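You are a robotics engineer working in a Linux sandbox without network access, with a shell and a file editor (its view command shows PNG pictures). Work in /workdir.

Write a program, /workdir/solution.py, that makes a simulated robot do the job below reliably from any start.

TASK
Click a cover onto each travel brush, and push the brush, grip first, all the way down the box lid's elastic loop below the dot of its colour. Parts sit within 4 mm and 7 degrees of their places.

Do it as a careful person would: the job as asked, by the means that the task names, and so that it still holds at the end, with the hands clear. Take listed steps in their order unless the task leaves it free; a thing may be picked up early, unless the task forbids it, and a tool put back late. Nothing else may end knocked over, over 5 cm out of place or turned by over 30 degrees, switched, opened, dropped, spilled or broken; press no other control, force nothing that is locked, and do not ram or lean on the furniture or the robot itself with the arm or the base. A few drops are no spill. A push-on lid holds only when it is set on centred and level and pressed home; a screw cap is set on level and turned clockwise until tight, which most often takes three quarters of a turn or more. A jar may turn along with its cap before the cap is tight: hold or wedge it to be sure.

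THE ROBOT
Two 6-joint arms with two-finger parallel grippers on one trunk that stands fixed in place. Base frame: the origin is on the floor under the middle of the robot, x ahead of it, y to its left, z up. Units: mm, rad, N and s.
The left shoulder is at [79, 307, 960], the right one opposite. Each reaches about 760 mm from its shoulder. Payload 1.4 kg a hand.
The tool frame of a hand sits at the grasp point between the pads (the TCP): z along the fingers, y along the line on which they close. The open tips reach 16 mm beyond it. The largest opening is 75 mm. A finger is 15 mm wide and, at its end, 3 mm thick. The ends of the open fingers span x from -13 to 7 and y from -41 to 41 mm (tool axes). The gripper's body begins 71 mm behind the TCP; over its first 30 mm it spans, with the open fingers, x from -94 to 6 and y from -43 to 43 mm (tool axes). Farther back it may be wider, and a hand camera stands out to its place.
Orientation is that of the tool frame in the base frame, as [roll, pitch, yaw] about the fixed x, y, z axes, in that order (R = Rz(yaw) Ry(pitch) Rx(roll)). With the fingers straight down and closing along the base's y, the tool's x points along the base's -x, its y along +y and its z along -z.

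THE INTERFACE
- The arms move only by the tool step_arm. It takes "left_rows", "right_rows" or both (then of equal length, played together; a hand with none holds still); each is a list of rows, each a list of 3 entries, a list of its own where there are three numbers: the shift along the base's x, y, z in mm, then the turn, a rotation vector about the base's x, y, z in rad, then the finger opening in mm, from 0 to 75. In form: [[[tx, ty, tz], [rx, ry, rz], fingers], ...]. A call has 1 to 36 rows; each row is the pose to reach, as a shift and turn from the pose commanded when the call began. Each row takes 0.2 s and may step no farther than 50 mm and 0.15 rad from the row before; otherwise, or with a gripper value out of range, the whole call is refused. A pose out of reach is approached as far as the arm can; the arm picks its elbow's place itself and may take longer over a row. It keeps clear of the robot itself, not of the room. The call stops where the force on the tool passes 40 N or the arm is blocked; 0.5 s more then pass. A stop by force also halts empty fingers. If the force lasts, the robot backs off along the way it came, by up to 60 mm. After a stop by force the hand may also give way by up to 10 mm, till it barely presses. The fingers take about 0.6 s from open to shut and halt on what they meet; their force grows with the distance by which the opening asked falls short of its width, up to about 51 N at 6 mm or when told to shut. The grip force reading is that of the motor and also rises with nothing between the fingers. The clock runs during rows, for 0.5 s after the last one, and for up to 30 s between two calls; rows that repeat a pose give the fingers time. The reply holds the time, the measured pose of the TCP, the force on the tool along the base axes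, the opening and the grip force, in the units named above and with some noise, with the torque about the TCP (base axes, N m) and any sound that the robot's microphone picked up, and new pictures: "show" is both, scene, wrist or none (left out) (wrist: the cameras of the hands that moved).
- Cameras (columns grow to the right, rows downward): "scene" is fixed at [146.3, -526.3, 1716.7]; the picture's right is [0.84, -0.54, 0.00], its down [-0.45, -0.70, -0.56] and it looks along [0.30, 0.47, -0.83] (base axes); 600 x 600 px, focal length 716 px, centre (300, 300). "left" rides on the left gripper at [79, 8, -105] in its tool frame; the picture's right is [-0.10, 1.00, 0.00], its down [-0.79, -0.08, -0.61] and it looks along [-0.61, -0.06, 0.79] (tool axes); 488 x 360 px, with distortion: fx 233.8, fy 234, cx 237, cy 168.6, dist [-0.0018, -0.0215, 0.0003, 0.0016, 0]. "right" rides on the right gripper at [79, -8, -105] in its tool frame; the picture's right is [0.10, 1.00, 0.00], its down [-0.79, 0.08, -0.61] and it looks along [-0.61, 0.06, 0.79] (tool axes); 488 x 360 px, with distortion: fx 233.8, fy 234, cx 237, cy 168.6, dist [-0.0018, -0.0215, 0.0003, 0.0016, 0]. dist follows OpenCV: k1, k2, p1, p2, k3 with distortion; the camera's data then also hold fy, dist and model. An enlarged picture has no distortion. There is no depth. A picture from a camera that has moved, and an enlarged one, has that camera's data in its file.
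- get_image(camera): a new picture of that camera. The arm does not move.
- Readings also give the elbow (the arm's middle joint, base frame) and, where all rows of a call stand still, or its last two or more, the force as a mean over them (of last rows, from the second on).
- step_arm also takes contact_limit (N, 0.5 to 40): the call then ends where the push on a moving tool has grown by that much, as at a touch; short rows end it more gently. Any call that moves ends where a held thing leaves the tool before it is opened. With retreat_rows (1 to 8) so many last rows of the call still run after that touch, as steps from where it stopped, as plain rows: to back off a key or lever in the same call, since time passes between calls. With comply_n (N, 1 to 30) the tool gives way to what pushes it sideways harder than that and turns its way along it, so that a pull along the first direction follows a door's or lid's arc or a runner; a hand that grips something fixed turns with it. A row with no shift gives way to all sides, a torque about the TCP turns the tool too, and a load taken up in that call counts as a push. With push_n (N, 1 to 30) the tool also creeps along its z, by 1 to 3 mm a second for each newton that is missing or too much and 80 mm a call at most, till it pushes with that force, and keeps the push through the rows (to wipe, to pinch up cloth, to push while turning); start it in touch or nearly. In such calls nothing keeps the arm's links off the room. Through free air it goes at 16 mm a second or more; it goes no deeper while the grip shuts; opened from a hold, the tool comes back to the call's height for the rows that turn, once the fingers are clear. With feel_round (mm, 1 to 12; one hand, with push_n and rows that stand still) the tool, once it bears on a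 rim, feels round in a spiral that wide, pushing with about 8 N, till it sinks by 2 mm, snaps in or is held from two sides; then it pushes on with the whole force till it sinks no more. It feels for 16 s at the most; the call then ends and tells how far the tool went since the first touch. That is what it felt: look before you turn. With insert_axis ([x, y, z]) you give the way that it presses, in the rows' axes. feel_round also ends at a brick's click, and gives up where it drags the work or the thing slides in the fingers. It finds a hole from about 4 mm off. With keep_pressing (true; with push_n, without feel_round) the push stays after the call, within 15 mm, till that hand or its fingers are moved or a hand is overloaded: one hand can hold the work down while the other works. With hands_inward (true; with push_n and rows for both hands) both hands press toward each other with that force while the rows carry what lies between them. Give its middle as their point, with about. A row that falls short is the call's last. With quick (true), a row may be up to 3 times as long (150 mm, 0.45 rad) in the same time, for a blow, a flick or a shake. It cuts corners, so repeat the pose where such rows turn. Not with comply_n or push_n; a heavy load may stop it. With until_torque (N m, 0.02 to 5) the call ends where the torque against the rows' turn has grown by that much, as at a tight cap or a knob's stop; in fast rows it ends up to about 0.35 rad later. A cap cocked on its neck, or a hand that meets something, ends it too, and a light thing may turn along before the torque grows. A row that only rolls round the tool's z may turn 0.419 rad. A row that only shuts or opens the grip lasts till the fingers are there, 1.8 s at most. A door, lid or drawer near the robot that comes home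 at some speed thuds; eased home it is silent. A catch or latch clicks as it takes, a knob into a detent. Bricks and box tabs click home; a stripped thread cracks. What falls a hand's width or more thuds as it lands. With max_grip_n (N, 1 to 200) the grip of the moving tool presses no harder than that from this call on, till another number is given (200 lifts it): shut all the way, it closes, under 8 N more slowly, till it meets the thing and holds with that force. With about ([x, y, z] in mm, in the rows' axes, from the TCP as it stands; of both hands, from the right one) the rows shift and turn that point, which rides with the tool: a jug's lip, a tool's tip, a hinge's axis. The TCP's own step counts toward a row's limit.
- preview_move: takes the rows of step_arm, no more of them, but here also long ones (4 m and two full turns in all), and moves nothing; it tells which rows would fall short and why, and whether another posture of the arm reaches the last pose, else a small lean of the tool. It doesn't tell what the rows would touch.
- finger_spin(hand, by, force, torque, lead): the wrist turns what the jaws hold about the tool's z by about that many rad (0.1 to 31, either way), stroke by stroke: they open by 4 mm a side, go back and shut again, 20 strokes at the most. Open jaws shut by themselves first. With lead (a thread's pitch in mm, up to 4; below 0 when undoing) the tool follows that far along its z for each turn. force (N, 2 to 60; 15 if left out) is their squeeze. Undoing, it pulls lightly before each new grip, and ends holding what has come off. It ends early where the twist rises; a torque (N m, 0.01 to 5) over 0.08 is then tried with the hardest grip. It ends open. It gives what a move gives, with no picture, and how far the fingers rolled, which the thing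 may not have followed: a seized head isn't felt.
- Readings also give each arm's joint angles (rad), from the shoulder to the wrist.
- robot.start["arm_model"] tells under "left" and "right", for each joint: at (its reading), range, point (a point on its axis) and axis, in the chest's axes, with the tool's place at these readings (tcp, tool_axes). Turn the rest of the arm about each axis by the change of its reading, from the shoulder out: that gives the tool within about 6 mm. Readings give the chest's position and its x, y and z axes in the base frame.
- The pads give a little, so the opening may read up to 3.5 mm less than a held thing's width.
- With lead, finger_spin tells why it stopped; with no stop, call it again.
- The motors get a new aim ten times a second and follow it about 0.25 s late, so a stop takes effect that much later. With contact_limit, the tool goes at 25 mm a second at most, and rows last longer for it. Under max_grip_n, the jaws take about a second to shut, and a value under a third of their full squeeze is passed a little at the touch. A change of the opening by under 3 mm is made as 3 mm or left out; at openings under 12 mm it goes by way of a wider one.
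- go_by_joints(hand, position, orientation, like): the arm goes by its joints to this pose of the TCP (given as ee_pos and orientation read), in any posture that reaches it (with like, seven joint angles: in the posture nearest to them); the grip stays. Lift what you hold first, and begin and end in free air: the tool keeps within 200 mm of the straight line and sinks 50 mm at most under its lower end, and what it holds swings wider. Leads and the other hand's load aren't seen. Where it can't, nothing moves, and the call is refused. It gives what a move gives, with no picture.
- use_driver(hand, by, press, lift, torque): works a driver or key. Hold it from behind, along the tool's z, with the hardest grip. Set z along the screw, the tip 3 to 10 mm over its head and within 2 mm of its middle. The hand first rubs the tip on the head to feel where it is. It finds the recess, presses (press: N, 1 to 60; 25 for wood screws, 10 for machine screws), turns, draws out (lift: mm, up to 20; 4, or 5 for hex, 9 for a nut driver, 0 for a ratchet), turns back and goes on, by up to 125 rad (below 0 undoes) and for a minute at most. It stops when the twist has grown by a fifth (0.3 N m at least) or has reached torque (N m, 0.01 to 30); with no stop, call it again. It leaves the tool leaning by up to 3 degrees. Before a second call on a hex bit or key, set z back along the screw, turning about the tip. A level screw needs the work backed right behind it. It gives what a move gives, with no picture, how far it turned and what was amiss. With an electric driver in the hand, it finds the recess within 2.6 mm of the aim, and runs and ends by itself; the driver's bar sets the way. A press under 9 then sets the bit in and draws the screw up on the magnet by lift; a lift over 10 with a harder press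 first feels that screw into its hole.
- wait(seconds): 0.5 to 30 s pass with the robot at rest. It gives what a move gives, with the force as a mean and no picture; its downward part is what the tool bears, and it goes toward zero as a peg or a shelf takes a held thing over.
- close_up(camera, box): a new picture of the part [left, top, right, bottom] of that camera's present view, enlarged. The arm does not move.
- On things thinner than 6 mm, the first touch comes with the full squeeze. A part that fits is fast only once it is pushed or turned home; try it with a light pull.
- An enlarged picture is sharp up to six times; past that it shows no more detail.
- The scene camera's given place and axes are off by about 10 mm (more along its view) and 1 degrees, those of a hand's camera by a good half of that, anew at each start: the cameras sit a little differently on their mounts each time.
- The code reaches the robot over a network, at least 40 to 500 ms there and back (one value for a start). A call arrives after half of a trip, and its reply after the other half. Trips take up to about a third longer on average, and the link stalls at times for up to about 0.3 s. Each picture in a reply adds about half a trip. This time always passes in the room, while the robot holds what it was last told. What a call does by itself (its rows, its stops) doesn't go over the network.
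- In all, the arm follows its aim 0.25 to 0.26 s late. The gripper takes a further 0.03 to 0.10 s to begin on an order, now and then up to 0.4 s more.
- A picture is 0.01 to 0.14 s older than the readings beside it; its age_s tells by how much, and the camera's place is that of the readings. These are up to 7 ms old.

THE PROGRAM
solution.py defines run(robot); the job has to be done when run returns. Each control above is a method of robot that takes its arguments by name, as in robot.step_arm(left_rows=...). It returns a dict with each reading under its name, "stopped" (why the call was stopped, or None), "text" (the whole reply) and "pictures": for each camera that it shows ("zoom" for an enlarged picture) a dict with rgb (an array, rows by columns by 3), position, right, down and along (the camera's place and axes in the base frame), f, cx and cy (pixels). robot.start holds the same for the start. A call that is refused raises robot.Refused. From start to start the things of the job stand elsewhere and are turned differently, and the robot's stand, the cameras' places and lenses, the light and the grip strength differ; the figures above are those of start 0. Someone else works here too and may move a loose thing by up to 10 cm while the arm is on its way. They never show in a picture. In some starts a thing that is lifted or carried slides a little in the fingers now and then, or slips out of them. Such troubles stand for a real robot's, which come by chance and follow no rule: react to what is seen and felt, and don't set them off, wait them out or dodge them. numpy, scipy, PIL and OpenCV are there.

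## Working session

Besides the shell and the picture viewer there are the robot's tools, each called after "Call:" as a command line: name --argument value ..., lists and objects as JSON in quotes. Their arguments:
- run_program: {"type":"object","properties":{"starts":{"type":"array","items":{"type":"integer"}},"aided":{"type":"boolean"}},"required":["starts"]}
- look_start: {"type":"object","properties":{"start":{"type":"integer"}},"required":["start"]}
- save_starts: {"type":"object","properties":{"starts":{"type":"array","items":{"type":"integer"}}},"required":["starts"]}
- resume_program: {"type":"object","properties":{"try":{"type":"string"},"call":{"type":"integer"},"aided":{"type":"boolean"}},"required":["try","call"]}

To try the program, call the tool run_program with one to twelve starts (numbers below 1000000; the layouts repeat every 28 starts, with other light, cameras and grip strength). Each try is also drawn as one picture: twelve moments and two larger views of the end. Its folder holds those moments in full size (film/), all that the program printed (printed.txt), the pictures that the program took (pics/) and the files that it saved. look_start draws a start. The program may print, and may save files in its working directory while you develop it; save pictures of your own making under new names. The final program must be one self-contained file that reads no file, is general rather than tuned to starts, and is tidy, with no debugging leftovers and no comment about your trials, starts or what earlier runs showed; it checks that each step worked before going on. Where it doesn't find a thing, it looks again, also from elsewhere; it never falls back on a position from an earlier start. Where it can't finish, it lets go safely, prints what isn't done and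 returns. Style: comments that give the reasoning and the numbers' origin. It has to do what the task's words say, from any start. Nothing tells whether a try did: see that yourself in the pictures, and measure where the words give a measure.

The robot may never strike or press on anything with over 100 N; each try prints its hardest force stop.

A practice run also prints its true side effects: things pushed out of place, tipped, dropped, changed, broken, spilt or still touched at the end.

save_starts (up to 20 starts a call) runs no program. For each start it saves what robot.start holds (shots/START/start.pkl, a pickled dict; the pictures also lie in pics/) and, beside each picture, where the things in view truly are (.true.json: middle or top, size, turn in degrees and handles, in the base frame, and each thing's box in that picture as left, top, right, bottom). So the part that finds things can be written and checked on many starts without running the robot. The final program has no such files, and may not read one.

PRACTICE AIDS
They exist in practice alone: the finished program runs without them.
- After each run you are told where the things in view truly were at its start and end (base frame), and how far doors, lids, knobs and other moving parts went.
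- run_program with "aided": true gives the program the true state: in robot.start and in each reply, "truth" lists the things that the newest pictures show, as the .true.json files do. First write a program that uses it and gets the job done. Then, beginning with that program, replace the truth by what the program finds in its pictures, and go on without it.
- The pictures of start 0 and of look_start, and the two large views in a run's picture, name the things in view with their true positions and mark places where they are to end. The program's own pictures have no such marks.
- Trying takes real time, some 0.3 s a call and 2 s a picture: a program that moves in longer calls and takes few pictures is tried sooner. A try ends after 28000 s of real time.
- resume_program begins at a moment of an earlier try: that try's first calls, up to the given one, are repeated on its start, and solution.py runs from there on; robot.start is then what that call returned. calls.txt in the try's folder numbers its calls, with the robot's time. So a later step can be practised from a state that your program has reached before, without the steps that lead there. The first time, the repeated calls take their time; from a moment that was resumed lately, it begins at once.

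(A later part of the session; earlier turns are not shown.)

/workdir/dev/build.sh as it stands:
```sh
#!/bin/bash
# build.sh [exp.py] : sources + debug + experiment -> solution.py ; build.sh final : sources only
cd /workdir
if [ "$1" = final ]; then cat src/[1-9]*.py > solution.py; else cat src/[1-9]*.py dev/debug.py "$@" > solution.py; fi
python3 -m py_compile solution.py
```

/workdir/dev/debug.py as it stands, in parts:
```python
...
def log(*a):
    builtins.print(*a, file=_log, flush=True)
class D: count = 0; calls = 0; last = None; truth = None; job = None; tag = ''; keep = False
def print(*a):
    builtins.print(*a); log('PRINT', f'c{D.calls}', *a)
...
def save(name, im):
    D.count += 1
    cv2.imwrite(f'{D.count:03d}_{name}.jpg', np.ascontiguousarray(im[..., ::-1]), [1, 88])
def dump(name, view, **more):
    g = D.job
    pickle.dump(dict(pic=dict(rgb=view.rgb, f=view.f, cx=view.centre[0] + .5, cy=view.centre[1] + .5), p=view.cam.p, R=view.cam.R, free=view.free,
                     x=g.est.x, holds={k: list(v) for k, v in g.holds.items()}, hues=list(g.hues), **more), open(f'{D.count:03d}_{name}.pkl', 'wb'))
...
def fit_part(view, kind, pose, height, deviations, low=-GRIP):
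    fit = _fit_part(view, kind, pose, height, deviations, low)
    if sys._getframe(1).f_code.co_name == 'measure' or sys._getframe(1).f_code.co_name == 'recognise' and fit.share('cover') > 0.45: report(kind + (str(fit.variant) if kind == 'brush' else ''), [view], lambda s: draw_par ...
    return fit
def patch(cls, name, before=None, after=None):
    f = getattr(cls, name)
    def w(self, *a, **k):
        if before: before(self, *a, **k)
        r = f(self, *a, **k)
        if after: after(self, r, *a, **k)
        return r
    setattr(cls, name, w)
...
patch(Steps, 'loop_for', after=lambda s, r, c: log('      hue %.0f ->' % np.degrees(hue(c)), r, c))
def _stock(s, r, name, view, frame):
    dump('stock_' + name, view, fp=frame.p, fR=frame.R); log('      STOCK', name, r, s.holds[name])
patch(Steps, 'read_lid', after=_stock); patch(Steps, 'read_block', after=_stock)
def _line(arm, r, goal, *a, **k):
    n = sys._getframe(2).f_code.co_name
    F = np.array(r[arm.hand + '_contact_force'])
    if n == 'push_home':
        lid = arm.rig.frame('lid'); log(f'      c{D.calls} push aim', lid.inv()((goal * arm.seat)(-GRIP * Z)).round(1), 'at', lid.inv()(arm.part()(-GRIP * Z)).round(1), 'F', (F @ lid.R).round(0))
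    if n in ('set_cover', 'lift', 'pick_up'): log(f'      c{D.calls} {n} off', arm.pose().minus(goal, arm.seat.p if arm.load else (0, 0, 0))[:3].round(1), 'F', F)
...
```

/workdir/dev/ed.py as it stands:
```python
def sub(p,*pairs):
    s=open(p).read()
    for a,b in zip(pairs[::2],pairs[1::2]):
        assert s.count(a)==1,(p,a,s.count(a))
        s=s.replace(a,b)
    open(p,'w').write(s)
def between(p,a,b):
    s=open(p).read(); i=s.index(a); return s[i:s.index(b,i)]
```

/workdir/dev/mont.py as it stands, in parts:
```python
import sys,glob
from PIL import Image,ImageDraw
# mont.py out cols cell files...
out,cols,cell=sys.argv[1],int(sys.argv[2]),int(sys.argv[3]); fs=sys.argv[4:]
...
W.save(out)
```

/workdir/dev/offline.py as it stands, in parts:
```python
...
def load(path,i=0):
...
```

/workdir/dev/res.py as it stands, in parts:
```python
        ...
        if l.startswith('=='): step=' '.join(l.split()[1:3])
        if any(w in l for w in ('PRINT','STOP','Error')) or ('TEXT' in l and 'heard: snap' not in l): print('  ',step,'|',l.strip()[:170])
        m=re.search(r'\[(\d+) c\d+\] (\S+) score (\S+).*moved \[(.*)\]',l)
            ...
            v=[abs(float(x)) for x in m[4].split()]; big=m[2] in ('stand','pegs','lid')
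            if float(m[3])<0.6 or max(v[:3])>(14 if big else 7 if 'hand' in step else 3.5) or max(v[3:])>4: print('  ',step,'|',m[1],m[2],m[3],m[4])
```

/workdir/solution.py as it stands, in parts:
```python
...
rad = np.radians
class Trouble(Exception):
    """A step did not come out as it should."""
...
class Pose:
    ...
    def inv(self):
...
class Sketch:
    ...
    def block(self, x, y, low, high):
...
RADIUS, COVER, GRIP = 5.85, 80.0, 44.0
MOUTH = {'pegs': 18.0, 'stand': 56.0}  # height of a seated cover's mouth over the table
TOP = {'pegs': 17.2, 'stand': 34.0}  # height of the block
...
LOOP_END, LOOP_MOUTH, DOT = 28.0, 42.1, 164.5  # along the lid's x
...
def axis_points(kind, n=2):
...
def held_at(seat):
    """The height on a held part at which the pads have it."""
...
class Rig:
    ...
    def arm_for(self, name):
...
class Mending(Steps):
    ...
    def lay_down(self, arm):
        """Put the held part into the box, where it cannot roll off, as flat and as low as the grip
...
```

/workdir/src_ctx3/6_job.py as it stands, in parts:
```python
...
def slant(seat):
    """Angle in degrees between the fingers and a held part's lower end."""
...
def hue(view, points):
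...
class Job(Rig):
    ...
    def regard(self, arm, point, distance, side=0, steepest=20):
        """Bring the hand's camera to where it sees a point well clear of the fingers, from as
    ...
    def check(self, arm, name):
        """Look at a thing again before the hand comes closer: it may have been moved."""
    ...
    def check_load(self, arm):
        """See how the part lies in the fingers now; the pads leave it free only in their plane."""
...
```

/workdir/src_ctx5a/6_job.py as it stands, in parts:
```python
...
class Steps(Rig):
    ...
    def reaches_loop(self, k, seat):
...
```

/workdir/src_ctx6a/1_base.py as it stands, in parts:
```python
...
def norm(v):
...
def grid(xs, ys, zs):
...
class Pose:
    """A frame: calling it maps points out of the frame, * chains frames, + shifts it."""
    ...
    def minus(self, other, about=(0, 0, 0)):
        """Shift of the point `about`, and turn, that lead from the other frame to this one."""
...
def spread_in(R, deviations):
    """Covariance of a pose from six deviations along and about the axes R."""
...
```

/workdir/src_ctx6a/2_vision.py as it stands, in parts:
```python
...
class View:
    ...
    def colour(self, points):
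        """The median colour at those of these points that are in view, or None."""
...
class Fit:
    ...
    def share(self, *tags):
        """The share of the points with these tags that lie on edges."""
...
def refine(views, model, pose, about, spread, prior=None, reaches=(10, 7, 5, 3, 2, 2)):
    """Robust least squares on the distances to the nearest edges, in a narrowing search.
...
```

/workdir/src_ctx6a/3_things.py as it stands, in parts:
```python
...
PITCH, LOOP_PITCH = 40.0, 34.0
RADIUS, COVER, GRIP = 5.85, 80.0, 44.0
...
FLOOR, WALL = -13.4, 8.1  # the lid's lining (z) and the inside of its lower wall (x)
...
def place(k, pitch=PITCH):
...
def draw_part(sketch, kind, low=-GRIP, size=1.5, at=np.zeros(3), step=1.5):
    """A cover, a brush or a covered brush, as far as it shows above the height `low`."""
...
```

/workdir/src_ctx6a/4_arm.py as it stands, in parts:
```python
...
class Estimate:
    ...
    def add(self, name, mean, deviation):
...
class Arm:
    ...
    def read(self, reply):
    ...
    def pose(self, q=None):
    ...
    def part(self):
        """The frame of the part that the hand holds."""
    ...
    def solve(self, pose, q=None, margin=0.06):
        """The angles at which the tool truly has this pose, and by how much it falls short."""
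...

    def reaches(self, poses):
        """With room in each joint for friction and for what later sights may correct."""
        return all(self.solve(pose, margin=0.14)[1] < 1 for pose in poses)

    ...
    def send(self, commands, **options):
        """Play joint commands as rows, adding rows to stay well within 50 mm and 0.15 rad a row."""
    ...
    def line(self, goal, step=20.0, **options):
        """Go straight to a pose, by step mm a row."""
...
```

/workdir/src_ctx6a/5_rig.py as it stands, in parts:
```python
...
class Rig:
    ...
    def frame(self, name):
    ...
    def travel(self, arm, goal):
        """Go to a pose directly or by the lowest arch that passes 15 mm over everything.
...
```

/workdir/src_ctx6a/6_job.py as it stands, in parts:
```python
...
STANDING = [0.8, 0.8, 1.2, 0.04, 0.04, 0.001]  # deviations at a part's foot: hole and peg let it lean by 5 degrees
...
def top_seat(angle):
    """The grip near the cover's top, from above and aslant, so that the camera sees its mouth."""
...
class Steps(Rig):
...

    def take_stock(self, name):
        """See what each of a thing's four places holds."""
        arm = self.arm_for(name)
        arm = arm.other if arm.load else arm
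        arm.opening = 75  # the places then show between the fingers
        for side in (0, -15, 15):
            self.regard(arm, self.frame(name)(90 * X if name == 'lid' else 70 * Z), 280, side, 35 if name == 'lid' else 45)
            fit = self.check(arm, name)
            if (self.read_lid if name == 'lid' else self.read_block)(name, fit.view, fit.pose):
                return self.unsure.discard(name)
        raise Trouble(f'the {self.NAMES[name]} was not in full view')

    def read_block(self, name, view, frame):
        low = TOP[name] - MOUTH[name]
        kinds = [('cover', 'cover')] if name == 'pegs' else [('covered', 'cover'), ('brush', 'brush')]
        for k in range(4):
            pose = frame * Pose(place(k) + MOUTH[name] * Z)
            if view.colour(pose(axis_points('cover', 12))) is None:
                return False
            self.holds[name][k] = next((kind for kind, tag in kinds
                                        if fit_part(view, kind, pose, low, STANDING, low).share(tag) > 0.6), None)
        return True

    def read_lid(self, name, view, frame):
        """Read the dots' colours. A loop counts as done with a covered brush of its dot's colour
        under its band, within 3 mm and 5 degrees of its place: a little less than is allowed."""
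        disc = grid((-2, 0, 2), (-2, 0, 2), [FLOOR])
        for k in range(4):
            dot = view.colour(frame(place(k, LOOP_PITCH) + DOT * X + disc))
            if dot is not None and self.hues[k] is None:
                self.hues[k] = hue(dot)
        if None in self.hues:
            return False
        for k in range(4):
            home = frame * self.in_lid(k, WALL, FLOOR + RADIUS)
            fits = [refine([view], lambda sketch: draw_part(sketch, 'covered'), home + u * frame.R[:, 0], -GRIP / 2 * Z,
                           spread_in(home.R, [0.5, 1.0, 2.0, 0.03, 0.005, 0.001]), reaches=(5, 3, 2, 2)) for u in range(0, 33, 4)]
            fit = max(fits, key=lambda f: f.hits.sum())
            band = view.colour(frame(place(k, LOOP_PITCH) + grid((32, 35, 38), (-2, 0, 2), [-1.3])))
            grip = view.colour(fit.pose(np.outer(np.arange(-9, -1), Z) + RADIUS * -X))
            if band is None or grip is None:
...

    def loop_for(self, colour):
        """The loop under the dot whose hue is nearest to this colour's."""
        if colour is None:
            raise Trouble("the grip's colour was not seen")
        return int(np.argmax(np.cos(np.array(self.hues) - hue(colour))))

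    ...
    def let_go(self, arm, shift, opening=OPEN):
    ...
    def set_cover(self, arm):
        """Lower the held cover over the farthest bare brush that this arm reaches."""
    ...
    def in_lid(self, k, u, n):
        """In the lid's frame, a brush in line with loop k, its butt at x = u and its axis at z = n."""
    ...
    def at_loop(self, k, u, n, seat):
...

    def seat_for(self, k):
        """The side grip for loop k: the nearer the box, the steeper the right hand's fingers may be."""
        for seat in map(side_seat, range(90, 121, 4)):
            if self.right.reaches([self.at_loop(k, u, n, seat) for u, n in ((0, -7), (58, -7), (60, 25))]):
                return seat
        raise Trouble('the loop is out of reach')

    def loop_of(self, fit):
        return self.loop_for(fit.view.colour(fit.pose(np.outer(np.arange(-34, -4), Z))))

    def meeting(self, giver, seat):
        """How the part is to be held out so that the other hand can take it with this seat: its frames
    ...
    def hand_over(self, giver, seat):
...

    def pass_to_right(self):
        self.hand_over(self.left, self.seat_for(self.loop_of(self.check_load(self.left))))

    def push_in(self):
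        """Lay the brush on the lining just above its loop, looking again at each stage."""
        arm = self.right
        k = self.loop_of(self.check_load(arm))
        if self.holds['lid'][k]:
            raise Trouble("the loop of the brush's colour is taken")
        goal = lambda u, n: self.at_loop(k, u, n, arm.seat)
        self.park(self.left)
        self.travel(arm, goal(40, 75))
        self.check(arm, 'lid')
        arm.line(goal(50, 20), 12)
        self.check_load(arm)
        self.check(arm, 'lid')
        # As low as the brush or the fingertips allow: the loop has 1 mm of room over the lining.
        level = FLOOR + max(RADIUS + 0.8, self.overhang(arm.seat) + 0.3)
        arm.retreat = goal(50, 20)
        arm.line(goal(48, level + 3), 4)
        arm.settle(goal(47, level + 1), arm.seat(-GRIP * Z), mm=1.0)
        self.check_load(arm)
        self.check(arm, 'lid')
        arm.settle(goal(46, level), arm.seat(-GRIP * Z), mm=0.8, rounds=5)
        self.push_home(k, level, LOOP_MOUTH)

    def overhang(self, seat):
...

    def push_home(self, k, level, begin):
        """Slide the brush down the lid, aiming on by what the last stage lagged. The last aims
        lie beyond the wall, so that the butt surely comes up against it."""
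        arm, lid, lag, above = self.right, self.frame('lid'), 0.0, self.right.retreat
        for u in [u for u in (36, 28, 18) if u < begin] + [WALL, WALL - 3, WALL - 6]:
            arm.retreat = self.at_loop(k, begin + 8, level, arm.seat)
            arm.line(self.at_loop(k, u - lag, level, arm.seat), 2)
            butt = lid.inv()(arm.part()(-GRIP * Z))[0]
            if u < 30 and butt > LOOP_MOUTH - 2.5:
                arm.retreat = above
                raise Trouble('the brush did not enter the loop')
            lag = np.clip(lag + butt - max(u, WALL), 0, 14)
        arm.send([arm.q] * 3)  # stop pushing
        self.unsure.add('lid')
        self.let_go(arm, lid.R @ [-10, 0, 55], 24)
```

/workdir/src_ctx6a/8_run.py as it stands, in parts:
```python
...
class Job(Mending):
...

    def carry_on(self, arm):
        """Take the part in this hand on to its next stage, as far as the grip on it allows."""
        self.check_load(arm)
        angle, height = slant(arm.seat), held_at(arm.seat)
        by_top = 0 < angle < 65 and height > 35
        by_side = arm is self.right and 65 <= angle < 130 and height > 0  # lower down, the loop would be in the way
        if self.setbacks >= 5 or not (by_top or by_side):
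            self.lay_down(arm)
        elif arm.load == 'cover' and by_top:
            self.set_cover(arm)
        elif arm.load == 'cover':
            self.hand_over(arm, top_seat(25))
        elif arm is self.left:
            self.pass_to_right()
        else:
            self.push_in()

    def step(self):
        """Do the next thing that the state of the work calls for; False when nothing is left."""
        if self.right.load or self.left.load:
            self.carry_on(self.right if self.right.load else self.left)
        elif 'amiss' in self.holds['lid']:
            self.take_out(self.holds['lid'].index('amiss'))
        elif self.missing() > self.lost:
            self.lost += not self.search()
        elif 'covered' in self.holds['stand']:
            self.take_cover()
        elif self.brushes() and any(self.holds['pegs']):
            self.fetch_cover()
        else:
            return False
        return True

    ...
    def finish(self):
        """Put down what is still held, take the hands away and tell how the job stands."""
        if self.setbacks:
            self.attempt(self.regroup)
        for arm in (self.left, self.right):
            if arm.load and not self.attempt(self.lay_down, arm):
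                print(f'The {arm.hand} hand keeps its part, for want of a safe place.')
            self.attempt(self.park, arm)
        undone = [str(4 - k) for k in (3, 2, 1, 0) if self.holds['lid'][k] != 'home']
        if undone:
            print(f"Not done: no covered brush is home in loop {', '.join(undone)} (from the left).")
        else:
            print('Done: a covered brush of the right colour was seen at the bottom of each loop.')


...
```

```bash
cd /workdir/runs/028_start55555; sed -n '392,430p' log.txt | cut -c1-175; python3 ../../dev/mont.py /tmp/m.png 3 560 153_*.jpg 154_*.jpg 155_*.jpg 157_*.jpg 159_*.jpg 160_*.jpg; grep -h "STOCK lid" ../028_*/log.txt | sort | uniq -c | sort -rn
```

```text
== take_stock c508 t869.3 lid ---- ---- h-hh
   [153 c510] lid score 0.90 n 292 at [555.9 -30.5 777.4] sd [0.4 0.2 0.5] moved [-0.2  1.7 -0.8  0.5  0.   0.1]
      hue 132 -> 1 [44.  91.5 54. ]
      hue 42 -> 2 [194. 142.  31.]
      hue 1 -> 3 [160.5  45.   41.5]
      STOCK lid True ['amiss', 'home', 'home', 'home']
== take_out c510 t873.0 0 ---- ---- ahhh
== approach c510 t873.0 right covered 70 ---- ---- ahhh
   [154 c512] covered score 0.60 n 198 at [629.5 -82.4 818.1] sd [1.6 0.1 0.8] moved [ 1.4 -0.3 -3.3  0.3  0.4 -0. ] cover 0.62 grip 0.80 ends 0.40
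   [155 c514] covered score 0.60 n 198 at [620.5 -82.  810.5] sd [0.8 0.1 0.7] moved [  1.4   0.5 -11.7  -0.1   0.4   0. ] cover 0.74 grip 0.57 ends 0.41
   [156 c521] covered score 0.59 n 198 at [616.6 -82.3 808. ] sd [1.2 0.1 0.7] moved [-0.2 -0.3 -4.7  0.   0.  -0. ] cover 0.77 grip 0.53 ends 0.35
   [157 c528] covered score 0.58 n 198 at [610.  -82.5 803.6] sd [1.4 0.1 0.7] moved [-0.  -0.2 -7.9  0.  -0.1 -0. ] cover 0.83 grip 0.47 ends 0.17
   [158 c533] covered score 0.72 n 198 at [604.4 -82.4 800.2] sd [0.9 0.1 0.4] moved [-0.3  0.2 -6.6 -0.1 -0.2  0. ] cover 0.90 grip 0.61 ends 0.62
   [159 c537] covered score 0.60 n 102 at [620.6 -81.6 857.8] sd [0.8 0.2 0.8] moved [ 0.6  0.1 -0.5 -0.  -0.7 -0. ] cover 0.81 grip 0.82 ends 0.36
   [160 c538] covered score 0.80 n 102 at [622.7 -81.6 855.9] sd [0.4 0.2 0.3] moved [ 1.   0.  -0.1 -0.1 -7.4 -0. ] cover 0.73 grip 0.93 ends 0.93
      seat right h 21.3 [-0.2 -0.1  9.2] slant 86.7 gap 10.5
== push_in c538 t912.5 ---- ---- -hhh
   [161 c539] covered score 0.80 n 102 at [622.7 -81.7 855.9] sd [0.4 0.2 0.3] moved [ 0.   0.1  0.  -0.1 -0.   0. ] cover 0.72 grip 0.92 ends 0.93
      seat right h 21.3 [-0.2 -0.1  9.2] slant 86.7 gap 10.5
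      hue -135 -> 0 [25. 40. 81.]
   [162 c541] lid score 0.88 n 227 at [556.4 -34.1 780.8] sd [0.3 0.2 0.4] moved [ 2.1 -1.1  2.1  0.7 -0.2  0.7]
PRINT c541 Trouble: the right arm cannot reach
== regroup c544 t916.5 ---- ---- -hhh
== take_stock c546 t921.5 stand ---- ---- -hhh
   [166 c549] stand score 0.89 n 188 at [519.1 201.7 737.6] sd [0.5 0.2 0.7] moved [-0.6  0.2 -0.6  0.2  0.2  0.2]
      STOCK stand True [None, None, None, None]
== take_stock c549 t930.1 lid ---- ---- -hhh
   [167 c551] lid score 0.88 n 291 at [557.9 -31.7 778.7] sd [0.4 0.2 0.5] moved [ 1.9  1.8 -0.5  0.7 -0.   0.7]
      hue 152 -> 1 [ 38.5 114.   78. ]
      hue 57 -> 2 [159.  151.   38.5]
      STOCK lid True [None, 'home', 'home', None]
   [168 c552] covered score 0.79 n 102 at [ 278.3 -322.2  995. ] sd [0.2 0.2 0.4] moved [ 0.   0.  -0.  -0.1  0.   0. ] cover 0.76 grip 0.90 ends 0.93
      seat right h 21.3 [-0.2 -0.1  9.3] slant 86.7 gap 10.5
== push_in c552 t936.8 ---- ---- -hh-
   [169 c553] covered score 0.79 n 102 at [ 278.3 -322.2  995. ] sd [0.2 0.2 0.4] moved [ 0.   0.1 -0.  -0.  -0.   0. ] cover 0.76 grip 0.89 ends 0.93
      seat right h 21.3 [-0.2 -0.1  9.3] slant 86.7 gap 10.5
      hue -132 -> 0 [ 82.   98.5 156.5]
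   [170 c556] lid score 0.87 n 219 at [556.3 -33.6 778.8] sd [0.3 0.2 0.4] moved [ 0.5 -0.2  0.5  0.4  0.   0.2]
PRINT c556 Trouble: the right arm cannot reach
     11       STOCK lid True ['home', None, 'home', 'home']
     10       STOCK lid True [None, None, None, None]
     10       STOCK lid True [None, None, 'home', None]
     10       STOCK lid True ['home', None, 'home', None]
     10       STOCK lid True ['home', 'home', 'home', 'home']
      3       STOCK lid True [None, 'home', 'home', 'home']
      2       STOCK lid False [None, None, None, None]
      1       STOCK lid True [None, 'home', 'home', None]
      1       STOCK lid True [None, 'home', 'home', 'amiss']
      1       STOCK lid True ['amiss', 'home', 'home', 'home']
```

View /tmp/m.png

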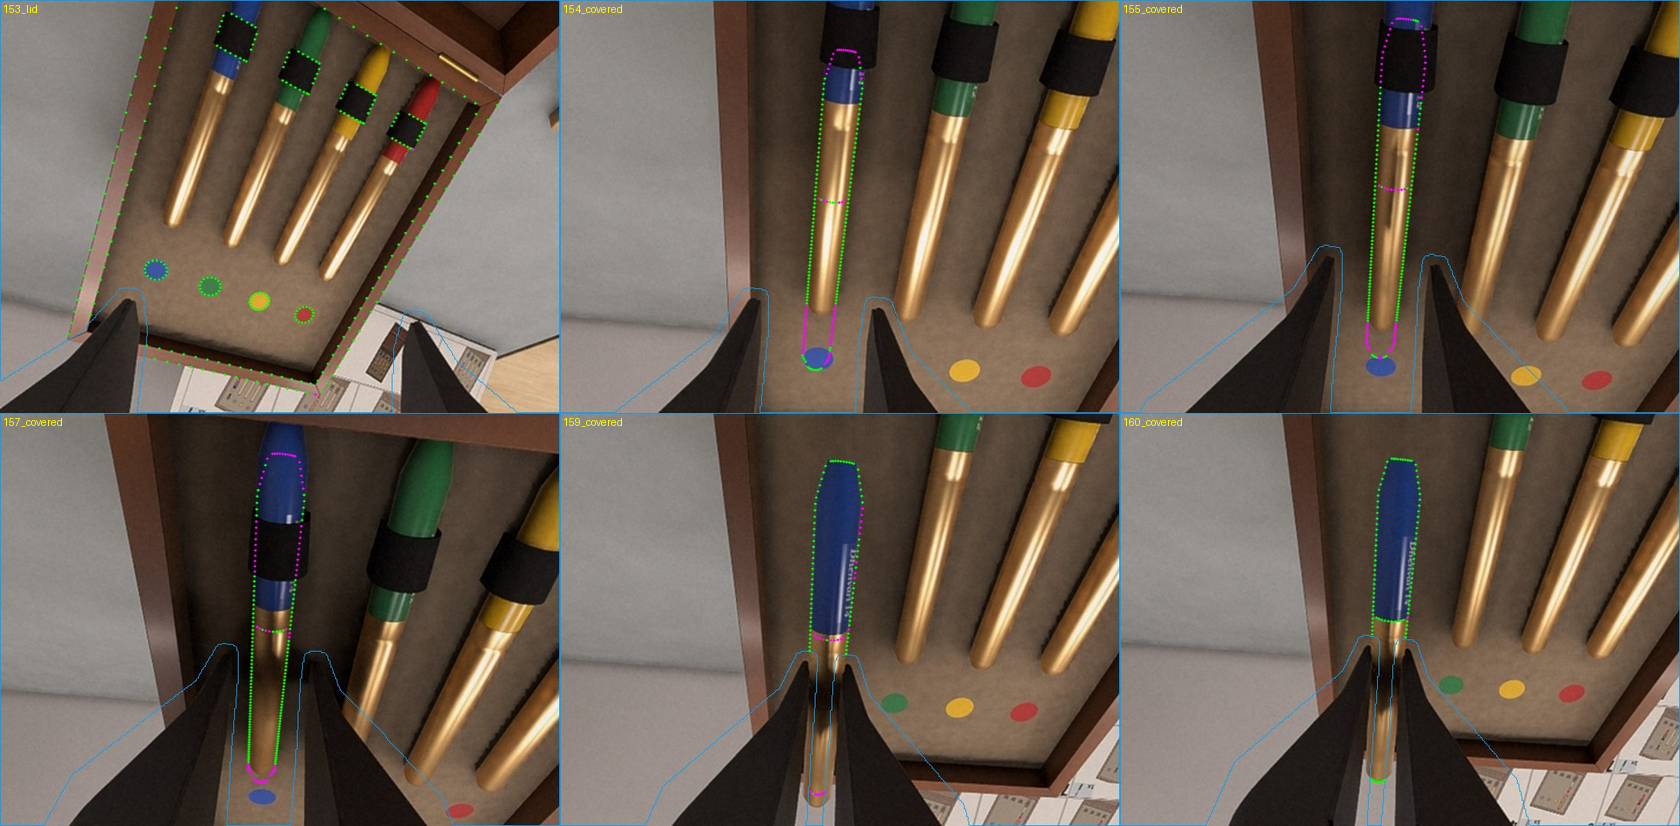

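```bash
cd /workdir; cat > /tmp/t.py <<'EOF'
exec(open('/workdir/dev/offline.py').read())
rows=[]
for f in sorted(glob.glob('/workdir/runs/028_*/*stock_lid.pkl')+glob.glob('/workdir/runs/023_*/*stock_lid.pkl')):
    g,view,d=load(f); frame=Pose(d['fp'],d['fR']); out=[]
    for k in range(4):
        home = frame * g.in_lid(k, WALL, FLOOR + RADIUS)
        fits = [refine([view], lambda sketch: draw_part(sketch, 'covered', -8), home + u * frame.R[:, 0], 0 * Z,
                       spread_in(home.R, [0.5, 1.0, 2.0, 0.03, 0.005, 0.001]), reaches=(5, 3, 2, 2)) for u in range(0, 33, 4)]
        fit = max(fits, key=lambda f: (f.hits - 0.5).sum())
        off=fit.pose.minus(home)
        band = view.colour(frame(place(k, LOOP_PITCH) + grid((32, 35, 38), (-2, 0, 2), [-1.3])))
        grip = view.colour(fit.pose(np.outer(np.arange(-9, -1), Z) + RADIUS * -X))
        rows.append((f[14:], k, d['holds']['lid'][k], fit.share('cover'), fit.share('cover.','seam'), (off[:3]@frame.R), np.degrees(norm(off[3:])), len(fit.hits), -1 if band is None or grip is None else band.max()/grip.max()))
pickle.dump(rows,open('/tmp/rows.pkl','wb'))
H=[r for r in rows if r[2]]; N=[r for r in rows if not r[2]]
print(len(H),len(N))
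print('home share',np.percentile([r[3] for r in H],[0,5,50,100]),'ends',np.percentile([r[4] for r in H],[0,5,50,100]),'band',np.percentile([r[8] for r in H],[0,50,95,100]))
print('off',np.percentile([r[5] for r in H],[0,5,50,95,100],axis=0).T,'deg',np.percentile([r[6] for r in H],[50,95,100]))
print('none share',np.percentile([r[3] for r in N],[50,95,99,100]))
for r in H:
    if r[3]<0.6 or norm(r[5])>2.2 or r[8]>0.5: print(r)
for r in N:
    if r[3]>0.25: print(r)
EOF
python3 /tmp/t.py
```

```text
181 175
home share [0.5  0.54 0.65 0.97] ends [0.48 0.51 0.79 0.91] band [0.12 0.18 0.27 0.3 ]
off [[-0.42 -0.29 -0.17 -0.07  0.04]
 [-0.82 -0.62  0.04  0.65  0.83]
 [-0.09 -0.07 -0.01  0.05  0.06]] deg [0.39 1.11 1.38]
none share [0.02 0.11 0.13 0.49]
('023_start18/146_stock_lid.pkl', 0, 'home', np.float64(0.5983011552245834), np.float64(0.6311027436587907), array([-0.21, -0.36, -0.03]), np.float64(0.36999744825314523), 138, np.float64(0.18461538461538463))
('023_start23/140_stock_lid.pkl', 1, 'home', np.float64(0.5962287834674403), np.float64(0.6186929891347822), array([-0.19, -0.32, -0.02]), np.float64(0.7486195831671479), 138, np.float64(0.2988505747126437))
('028_start123456/167_stock_lid.pkl', 0, 'home', np.float64(0.5945995231332568), np.float64(0.8549928073556994), array([-0.29, -0.09, -0.03]), np.float64(0.44437683841611075), 138, np.float64(0.22033898305084745))
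('028_start123456/167_stock_lid.pkl', 1, 'home', np.float64(0.5832473316720125), np.float64(0.762385556634857), array([-0.17, -0.39, -0.06]), np.float64(1.2210242286284454), 138, np.float64(0.26285714285714284))
('028_start2001/084_stock_lid.pkl', 0, 'home', np.float64(0.5681919732892095), np.float64(0.5568471854767485), array([-0.25, -0.07, -0.02]), np.float64(0.8352795729825688), 138, np.float64(0.18604651162790697))
('028_start2001/122_stock_lid.pkl', 0, 'home', np.float64(0.5719206014276762), np.float64(0.5959145456896022), array([-0.27, -0.05, -0.02]), np.float64(0.8328786951748959), 138, np.float64(0.19858156028368795))
('028_start2001/152_stock_lid.pkl', 0, 'home', np.float64(0.5919985499789707), np.float64(0.4827552591412447), array([-0.3 , -0.02, -0.01]), np.float64(0.6433565036991259), 138, np.float64(0.19047619047619047))
('028_start30003/130_stock_lid.pkl', 0, 'home', np.float64(0.5662527036742171), np.float64(0.6757495802252825), array([-0.25,  0.41, -0.01]), np.float64(0.5981939084862932), 138, np.float64(0.18487394957983194))
('028_start30003/163_stock_lid.pkl', 1, 'home', np.float64(0.598847771249701), np.float64(0.7666238554266205), array([-0.24,  0.17,  0.  ]), np.float64(0.7557104064613589), 138, np.float64(0.23529411764705882))
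('028_start40404/043_stock_lid.pkl', 2, 'home', np.float64(0.5434109404583704), np.float64(0.6044039036270052), array([-0.24,  0.44,  0.01]), np.float64(0.5447099393826836), 138, np.float64(0.14689265536723164))
('028_start40404/073_stock_lid.pkl', 0, 'home', np.float64(0.5664217158741336), np.float64(0.5390163138611496), array([-0.11,  0.45, -0.02]), np.float64(0.1858539689542263), 138, np.float64(0.19157088122605365))
('028_start40404/073_stock_lid.pkl', 2, 'home', np.float64(0.5330711766820793), np.float64(0.49738882464120304), array([-0.23,  0.72,  0.04]), np.float64(0.008728051890865701), 138, np.float64(0.13994169096209913))
('028_start40404/105_stock_lid.pkl', 0, 'home', np.float64(0.5619569871328253), np.float64(0.5858589512674306), array([-0.16,  0.65, -0.02]), np.float64(0.43459983086428927), 138, np.float64(0.18772563176895307))
('028_start40404/105_stock_lid.pkl', 2, 'home', np.float64(0.5548168082270871), np.float64(0.5019270401490353), array([-0.27,  0.83,  0.05]), np.float64(0.16231174034369256), 138, np.float64(0.14794520547945206))
('028_start40404/105_stock_lid.pkl', 3, 'home', np.float64(0.5667835670697435), np.float64(0.5088525627658804), array([-0.1,  0. , -0. ]), np.float64(0.887697954820847), 138, np.float64(0.19745222929936307))
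('028_start40404/135_stock_lid.pkl', 0, 'home', np.float64(0.5346668370613168), np.float64(0.6307288558977759), array([-0.2 ,  0.78, -0.02]), np.float64(0.5584768639489368), 138, np.float64(0.2))
('028_start40404/135_stock_lid.pkl', 1, 'home', np.float64(0.5397762145183044), np.float64(0.49045668365590894), array([-0.17,  0.09, -0.  ]), np.float64(0.7150489250487202), 138, np.float64(0.2553191489361702))
('028_start40404/135_stock_lid.pkl', 2, 'home', np.float64(0.5615084558972949), np.float64(0.5580554244731596), array([-0.33,  0.83,  0.04]), np.float64(0.21496234437908648), 138, np.float64(0.13690476190476192))
('028_start40404/135_stock_lid.pkl', 3, 'home', np.float64(0.5506896592153567), np.float64(0.5080678896114448), array([-0.14, -0.29, -0.03]), np.float64(1.3058718193983225), 138, np.float64(0.17301038062283736))
('028_start55555/048_stock_lid.pkl', 2, 'home', np.float64(0.5850444586904046), np.float64(0.49570558742603316), array([-0.11, -0.01, -0.01]), np.float64(0.6915112505008997), 138, np.float64(0.15342465753424658))
('028_start55555/085_stock_lid.pkl', 0, 'home', np.float64(0.5307963243982355), np.float64(0.5845729577305865), array([-0.19, -0.47, -0.03]), np.float64(0.43714990034087103), 138, np.float64(0.1875))
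('028_start55555/085_stock_lid.pkl', 2, 'home', np.float64(0.5818196396215304), np.float64(0.5309454274899047), array([-0.22,  0.08,  0.  ]), np.float64(0.7309076645313701), 138, np.float64(0.13259668508287292))
('028_start55555/123_stock_lid.pkl', 0, 'home', np.float64(0.5618323216052032), np.float64(0.6790805869166626), array([-0.16, -0.53, -0.04]), np.float64(0.3845395922039622), 138, np.float64(0.19213973799126638))
('028_start55555/123_stock_lid.pkl', 2, 'home', np.float64(0.5702412232813298), np.float64(0.5643047401356287), array([-0.29,  0.05, -0.  ]), np.float64(0.6734655668990713), 138, np.float64(0.14092140921409213))
('028_start55555/153_stock_lid.pkl', 1, 'home', np.float64(0.5322254511146945), np.float64(0.5447678923066471), array([-0.16, -0.17, -0.01]), np.float64(0.16347321109364307), 138, np.float64(0.2608695652173913))
('028_start55555/153_stock_lid.pkl', 2, 'home', np.float64(0.5857209710880666), np.float64(0.4977110546009801), array([-0.18,  0.02,  0.  ]), np.float64(0.5409668631677865), 138, np.float64(0.14432989690721648))
('028_start55555/183_stock_lid.pkl', 3, 'amiss', np.float64(0.5164458451687198), np.float64(0.7479030202969311), array([-0.1 , -0.58,  0.04]), np.float64(0.8674946350552188), 138, np.float64(0.24))
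('028_start55555/191_stock_lid.pkl', 3, 'home', np.float64(0.5051751543997979), np.float64(0.7662598888008832), array([-0.15, -0.82,  0.04]), np.float64(0.6365440483713929), 138, np.float64(0.256))
('028_start55555/199_stock_lid.pkl', 3, 'home', np.float64(0.50191335386639), np.float64(0.7652576903950247), array([-0.15, -0.72,  0.03]), np.float64(0.6492124083273287), 138, np.float64(0.2440944881889764))
('028_start55555/217_stock_lid.pkl', 1, 'home', np.float64(0.5277210580450209), np.float64(0.49916981147024814), array([-0.2 , -0.22, -0.02]), np.float64(0.07605199479635641), 138, np.float64(0.27058823529411763))
('028_start55555/217_stock_lid.pkl', 2, 'home', np.float64(0.573840897365273), np.float64(0.5594893667623626), array([-0.26,  0.16,  0.01]), np.float64(0.49768123387760554), 138, np.float64(0.14246575342465753))
('028_start65432/154_stock_lid.pkl', 1, 'home', np.float64(0.5927768782525664), np.float64(0.8458363005250544), array([-0.22,  0.27, -0.03]), np.float64(0.5271476428096477), 138, np.float64(0.25))
('028_start700007/042_stock_lid.pkl', 2, 'home', np.float64(0.5860028944044058), np.float64(0.9018315852140091), array([-0.11,  0.42,  0.01]), np.float64(0.5383516069886605), 138, np.float64(0.13538461538461538))
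('028_start888889/137_stock_lid.pkl', 0, 'home', np.float64(0.599640456933653), np.float64(0.8332235681124583), array([-0.14, -0.04, -0.02]), np.float64(0.3423773203944975), 138, np.float64(0.16342412451361868))
('028_start55555/167_stock_lid.pkl', 3, None, np.float64(0.4925365287209612), np.float64(0.7652961919501755), array([-0.15, -0.74,  0.03]), np.float64(0.636169878006887), 138, np.float64(0.23931623931623933))
```

```bash
cd /workdir; cat > /tmp/p.py <<'EOF'
exec(open('/workdir/dev/ed.py').read())
p='/workdir/src/6_job.py'
sub(p, between(p,'    def take_stock(','    def loop_for('), '''    def take_stock(self, name):
        """See what each of a thing's four places holds. A surprise takes a second view to be believed."""
        arm = self.arm_for(name)
        arm = arm.other if arm.load else arm
        arm.opening = 75  # the places then show between the fingers
        readings = [self.holds[name]]
        for side in (0, -15, 15, -8, 8):
            self.regard(arm, self.frame(name)(90 * X if name == 'lid' else 70 * Z), 280, side, 35 if name == 'lid' else 45)
            fit = self.check(arm, name)
            reading = [self.read_loop(fit, k) if name == 'lid' else self.read_place(name, fit, k) for k in range(4)]
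            if reading in readings and 'hidden' not in reading:
                self.holds[name] = reading
                return self.unsure.discard(name)
            readings.append(reading)
        raise Trouble(f'what the {self.NAMES[name]} holds was not made out')

    def read_place(self, name, block, k):
        pose, low = block.pose * Pose(place(k) + MOUTH[name] * Z), TOP[name] - MOUTH[name]
        if block.view.colour(pose(axis_points('cover', 12))) is None:
            return 'hidden'
        kinds = [('cover', 'cover')] if name == 'pegs' else [('covered', 'cover'), ('brush', 'brush')]
        return next((kind for kind, tag in kinds if fit_part(block.view, kind, pose, low, STANDING, low).share(tag) > 0.6), None)

    def read_loop(self, lid, k):
        """A loop is done with a covered brush of its dot's colour under its black band, within
        3 mm and 5 degrees of its place: a little less than is allowed."""
        view, frame = lid.view, lid.pose
        for j in range(4):
            dot = view.colour(frame(place(j, LOOP_PITCH) + DOT * X + grid((-2, 0, 2), (-2, 0, 2), [FLOOR])))
            if dot is not None and self.hues[j] is None:
                self.hues[j] = hue(dot)
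        home = frame * self.in_lid(k, WALL, FLOOR + RADIUS)
        fits = [refine([view], lambda sketch: draw_part(sketch, 'covered', -8), home + u * frame.R[:, 0], 0 * Z,
                       spread_in(home.R, [0.5, 1.0, 2.0, 0.03, 0.005, 0.001]), reaches=(5, 3, 2, 2)) for u in range(0, 33, 4)]
        fit = max(fits, key=lambda f: (f.hits - 0.5).sum())
        band = view.colour(frame(place(k, LOOP_PITCH) + grid((32, 35, 38), (-2, 0, 2), [-1.3])))
        grip = view.colour(fit.pose(np.outer(np.arange(-9, -1), Z) - RADIUS * X))
        if band is None or grip is None or None in self.hues:
            return 'hidden'
        if fit.share('cover') < 0.3 or band.max() > 0.6 * grip.max():  # a cover's shaded side hardly shows on the lining
            return None
        off, self.butts[k] = fit.pose.minus(home), frame.inv()(fit.pose(-GRIP * Z))[0]
        return 'home' if norm(off[:3]) < 3 and norm(off[3:]) < rad(5) and self.loop_for(grip) == k else 'amiss'

''',
between(p,'    def seat_for(','    def loop_of('), '''    def reaches_loop(self, k, seat, margin=0.14):
        return self.right.reaches([self.at_loop(k, u, n, seat) for u, n in ((0, -7), (58, -7), (60, 25))], margin)

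    def seat_for(self, k):
        """The side grip for loop k: the nearer the box, the steeper the right hand's fingers may be."""
        for seat in map(side_seat, range(90, 121, 4)):
            if self.reaches_loop(k, seat):
                return seat
        raise Trouble('the loop is out of reach')

''',
'''    def pass_to_right(self):
        self.hand_over(self.left, self.seat_for(self.loop_of(self.check_load(self.left))))

    def push_in(self):
        """Lay the brush on the lining just above its loop, looking again at each stage."""
        arm = self.right
        k = self.loop_of(self.check_load(arm))
        if self.holds['lid'][k]:
            raise Trouble("the loop of the brush's colour is taken")
''', '''    def push_in(self, k):
        """Lay the brush on the lining just above loop k, looking again at each stage."""
        arm = self.right
''',
'''        self.push_home(k, level, LOOP_MOUTH)
''','''        self.push_home(k, level)
''',
between(p,'    def push_home(','            butt = lid'), '''    def push_home(self, k, level):
        """Slide the brush down the lid, aiming on by what the last stage lagged. The last aims
        lie beyond the wall, so that the butt surely comes up against it."""
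        arm, lid, lag, above = self.right, self.frame('lid'), 0.0, self.right.retreat
        arm.retreat = self.at_loop(k, LOOP_MOUTH + 8, level, arm.seat)
        for u in (36, 28, 18, WALL, WALL - 3, WALL - 6):
            arm.line(self.at_loop(k, u - lag, level, arm.seat), 2)
''',
'''        self.unsure.add('lid')
''','''        self.holds['lid'][k] = 'home'
        self.unsure.add('lid')
''',
'''    def loop_of(self, fit):
        return self.loop_for(fit.view.colour(fit.pose(np.outer(np.arange(-34, -4), Z))))

''','')
sub('/workdir/src/4_arm.py','''    def reaches(self, poses):
        """With room in each joint for friction and for what later sights may correct."""
        return all(self.solve(pose, margin=0.14)[1] < 1 for pose in poses)''','''    def reaches(self, poses, margin=0.14):
        """With room in each joint for friction and for what later sights may correct."""
        return all(self.solve(pose, margin=margin)[1] < 1 for pose in poses)''')
p='/workdir/src/8_run.py'
sub(p, between(p,'    def carry_on(','    def step('), '''    def carry_on(self, arm):
        """Take the part in this hand on to its next stage. A grip of the right hand that will not do
        for that is changed by way of the left one, any other by laying the part down."""
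        fit = self.check_load(arm)
        angle, height = slant(arm.seat), held_at(arm.seat)
        by_top = 0 < angle < 65 and height > 35 and (arm is self.left or arm.load == 'cover')
        by_side = 55 < angle < 135 and height < 35 and arm is self.right
        if self.setbacks >= 5 or not (by_top or by_side):
            return self.lay_down(arm)
        if arm.load == 'cover':
            return self.set_cover(arm) if by_top else self.hand_over(arm, top_seat(25))
        k = self.loop_for(fit.view.colour(fit.pose(np.outer(np.arange(-34, -4), Z))))
        if self.holds['lid'][k]:
            raise Trouble("the loop of the brush's colour is taken")
        if by_top:
            self.hand_over(arm, self.seat_for(k))
        elif height > 0 and self.reaches_loop(k, arm.seat, 0.07):  # lower down, the fingers would meet the loop
            self.push_in(k)
        else:
            self.hand_over(arm, top_seat(25))

''',
'''        if undone:
            print(f"Not done: no covered brush is home in loop {', '.join(undone)} (from the left).")
''','''        if undone:
            print(f"Not done: no covered brush is home in loop {', '.join(undone)} (from the left).")
        elif 'lid' in self.unsure:
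            print('Not done: all brushes were pushed in, but the last look at the loops failed.')
''')
p='/workdir/dev/debug.py'
sub(p, between(p,'def _stock(','def _line('), '''def _stock(s, r, *a):
    fit, k = a[-2:]; name = a[0] if len(a) == 3 else 'lid'
    D.row = (D.row if k else []) + [r]
    if k == 3: dump('stock_' + name, fit.view, fp=fit.pose.p, fR=fit.pose.R); log('      STOCK', name, D.row, 'expected' if D.row == s.holds[name] else 'SURPRISE', s.butts if name == 'lid' else '')
patch(Steps, 'read_loop', after=_stock); patch(Steps, 'read_place', after=_stock)
''')
sub('/workdir/dev/res.py', "('PRINT','STOP','Error')", "('PRINT','STOP','Error','SURPRISE')", "if float(m[3])<0.6 or max(v[:3])>(14 if big else 7 if 'hand' in step else 3.5)", "if float(m[3])<0.6 and max(v)>0.3 or max(v[:3])>(18 if big else 7 if 'approach' in step else 3.5)")
EOF
python3 /tmp/p.py; dev/build.sh; grep -n "loop_of\|pass_to_right\|read_lid\|read_block" solution.py
```

```text
(no output)
```

```bash
cd /workdir; cat > dev/e10.py <<'EOF'
# injected troubles
N = {}
def nth(name):
    N[name] = N.get(name, 0) + 1; return N[name]
def shift(g, name, d): g.est.x[g.est.slices[name]] += d; log('## shifted', name, d)
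def drop(arm):
    log('## drop', arm.hand, arm.load, arm.part().p.round(0)); arm.grip(20); arm.send([arm.command] * 5); arm.opening = 0; raise Trouble('injected slip')
def b_fetch(g):
    if nth('fetch') == 2: shift(g, 'pegs', [50, 60, 0.1])
patch(Job, 'fetch_cover', before=b_fetch)
def b_set(g, arm):
    if arm is g.right:
        n = nth('set')
        if n == 1: shift(g, 'stand', [-60, 70, -0.1])
        if n == 4: g.travel(arm, arm.pose() + [-40, 50, 10]); drop(arm)
patch(Job, 'set_cover', before=b_set)
def b_app(g, arm, kind, *a):
    if arm is g.right and g.left.load == 'covered' and nth('app') == 2: drop(g.left)
patch(Job, 'approach', before=b_app)
def b_push(g, k):
    if nth('push') == 4: shift(g, 'lid', [40, -50, 0.05])
patch(Job, 'push_in', before=b_push)
_ph = Job.push_home
def push_home(g, k, level):
    if nth('home') > 1: return _ph(g, k, level)
    arm = g.right
    for u in (36, 26, 17): arm.line(g.at_loop(k, u, level, arm.seat), 2)
    arm.send([arm.q] * 3); g.holds['lid'][k] = 'home'; g.unsure.add('lid'); log('## short push')
    g.let_go(arm, g.frame('lid').R @ [-10, 0, 55], 24)
Job.push_home = push_home
patch(Job, 'recognise', after=lambda s, r, g: log('## guess', g(40 * Z).round(0), r and (r[0], r[1](40 * Z).round(0), r[1].R[:, 2].round(2))))
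patch(Job, 'pick_up', after=lambda s, r, *a: log('## pick_up', r))
def _st(s, view): D.wide = view
patch(Job, 'streaks', before=lambda s, view: (save('wide', view.rgb), dump('wide', view)))
EOF
dev/build.sh dev/e10.py
```

```text
(no output)
```

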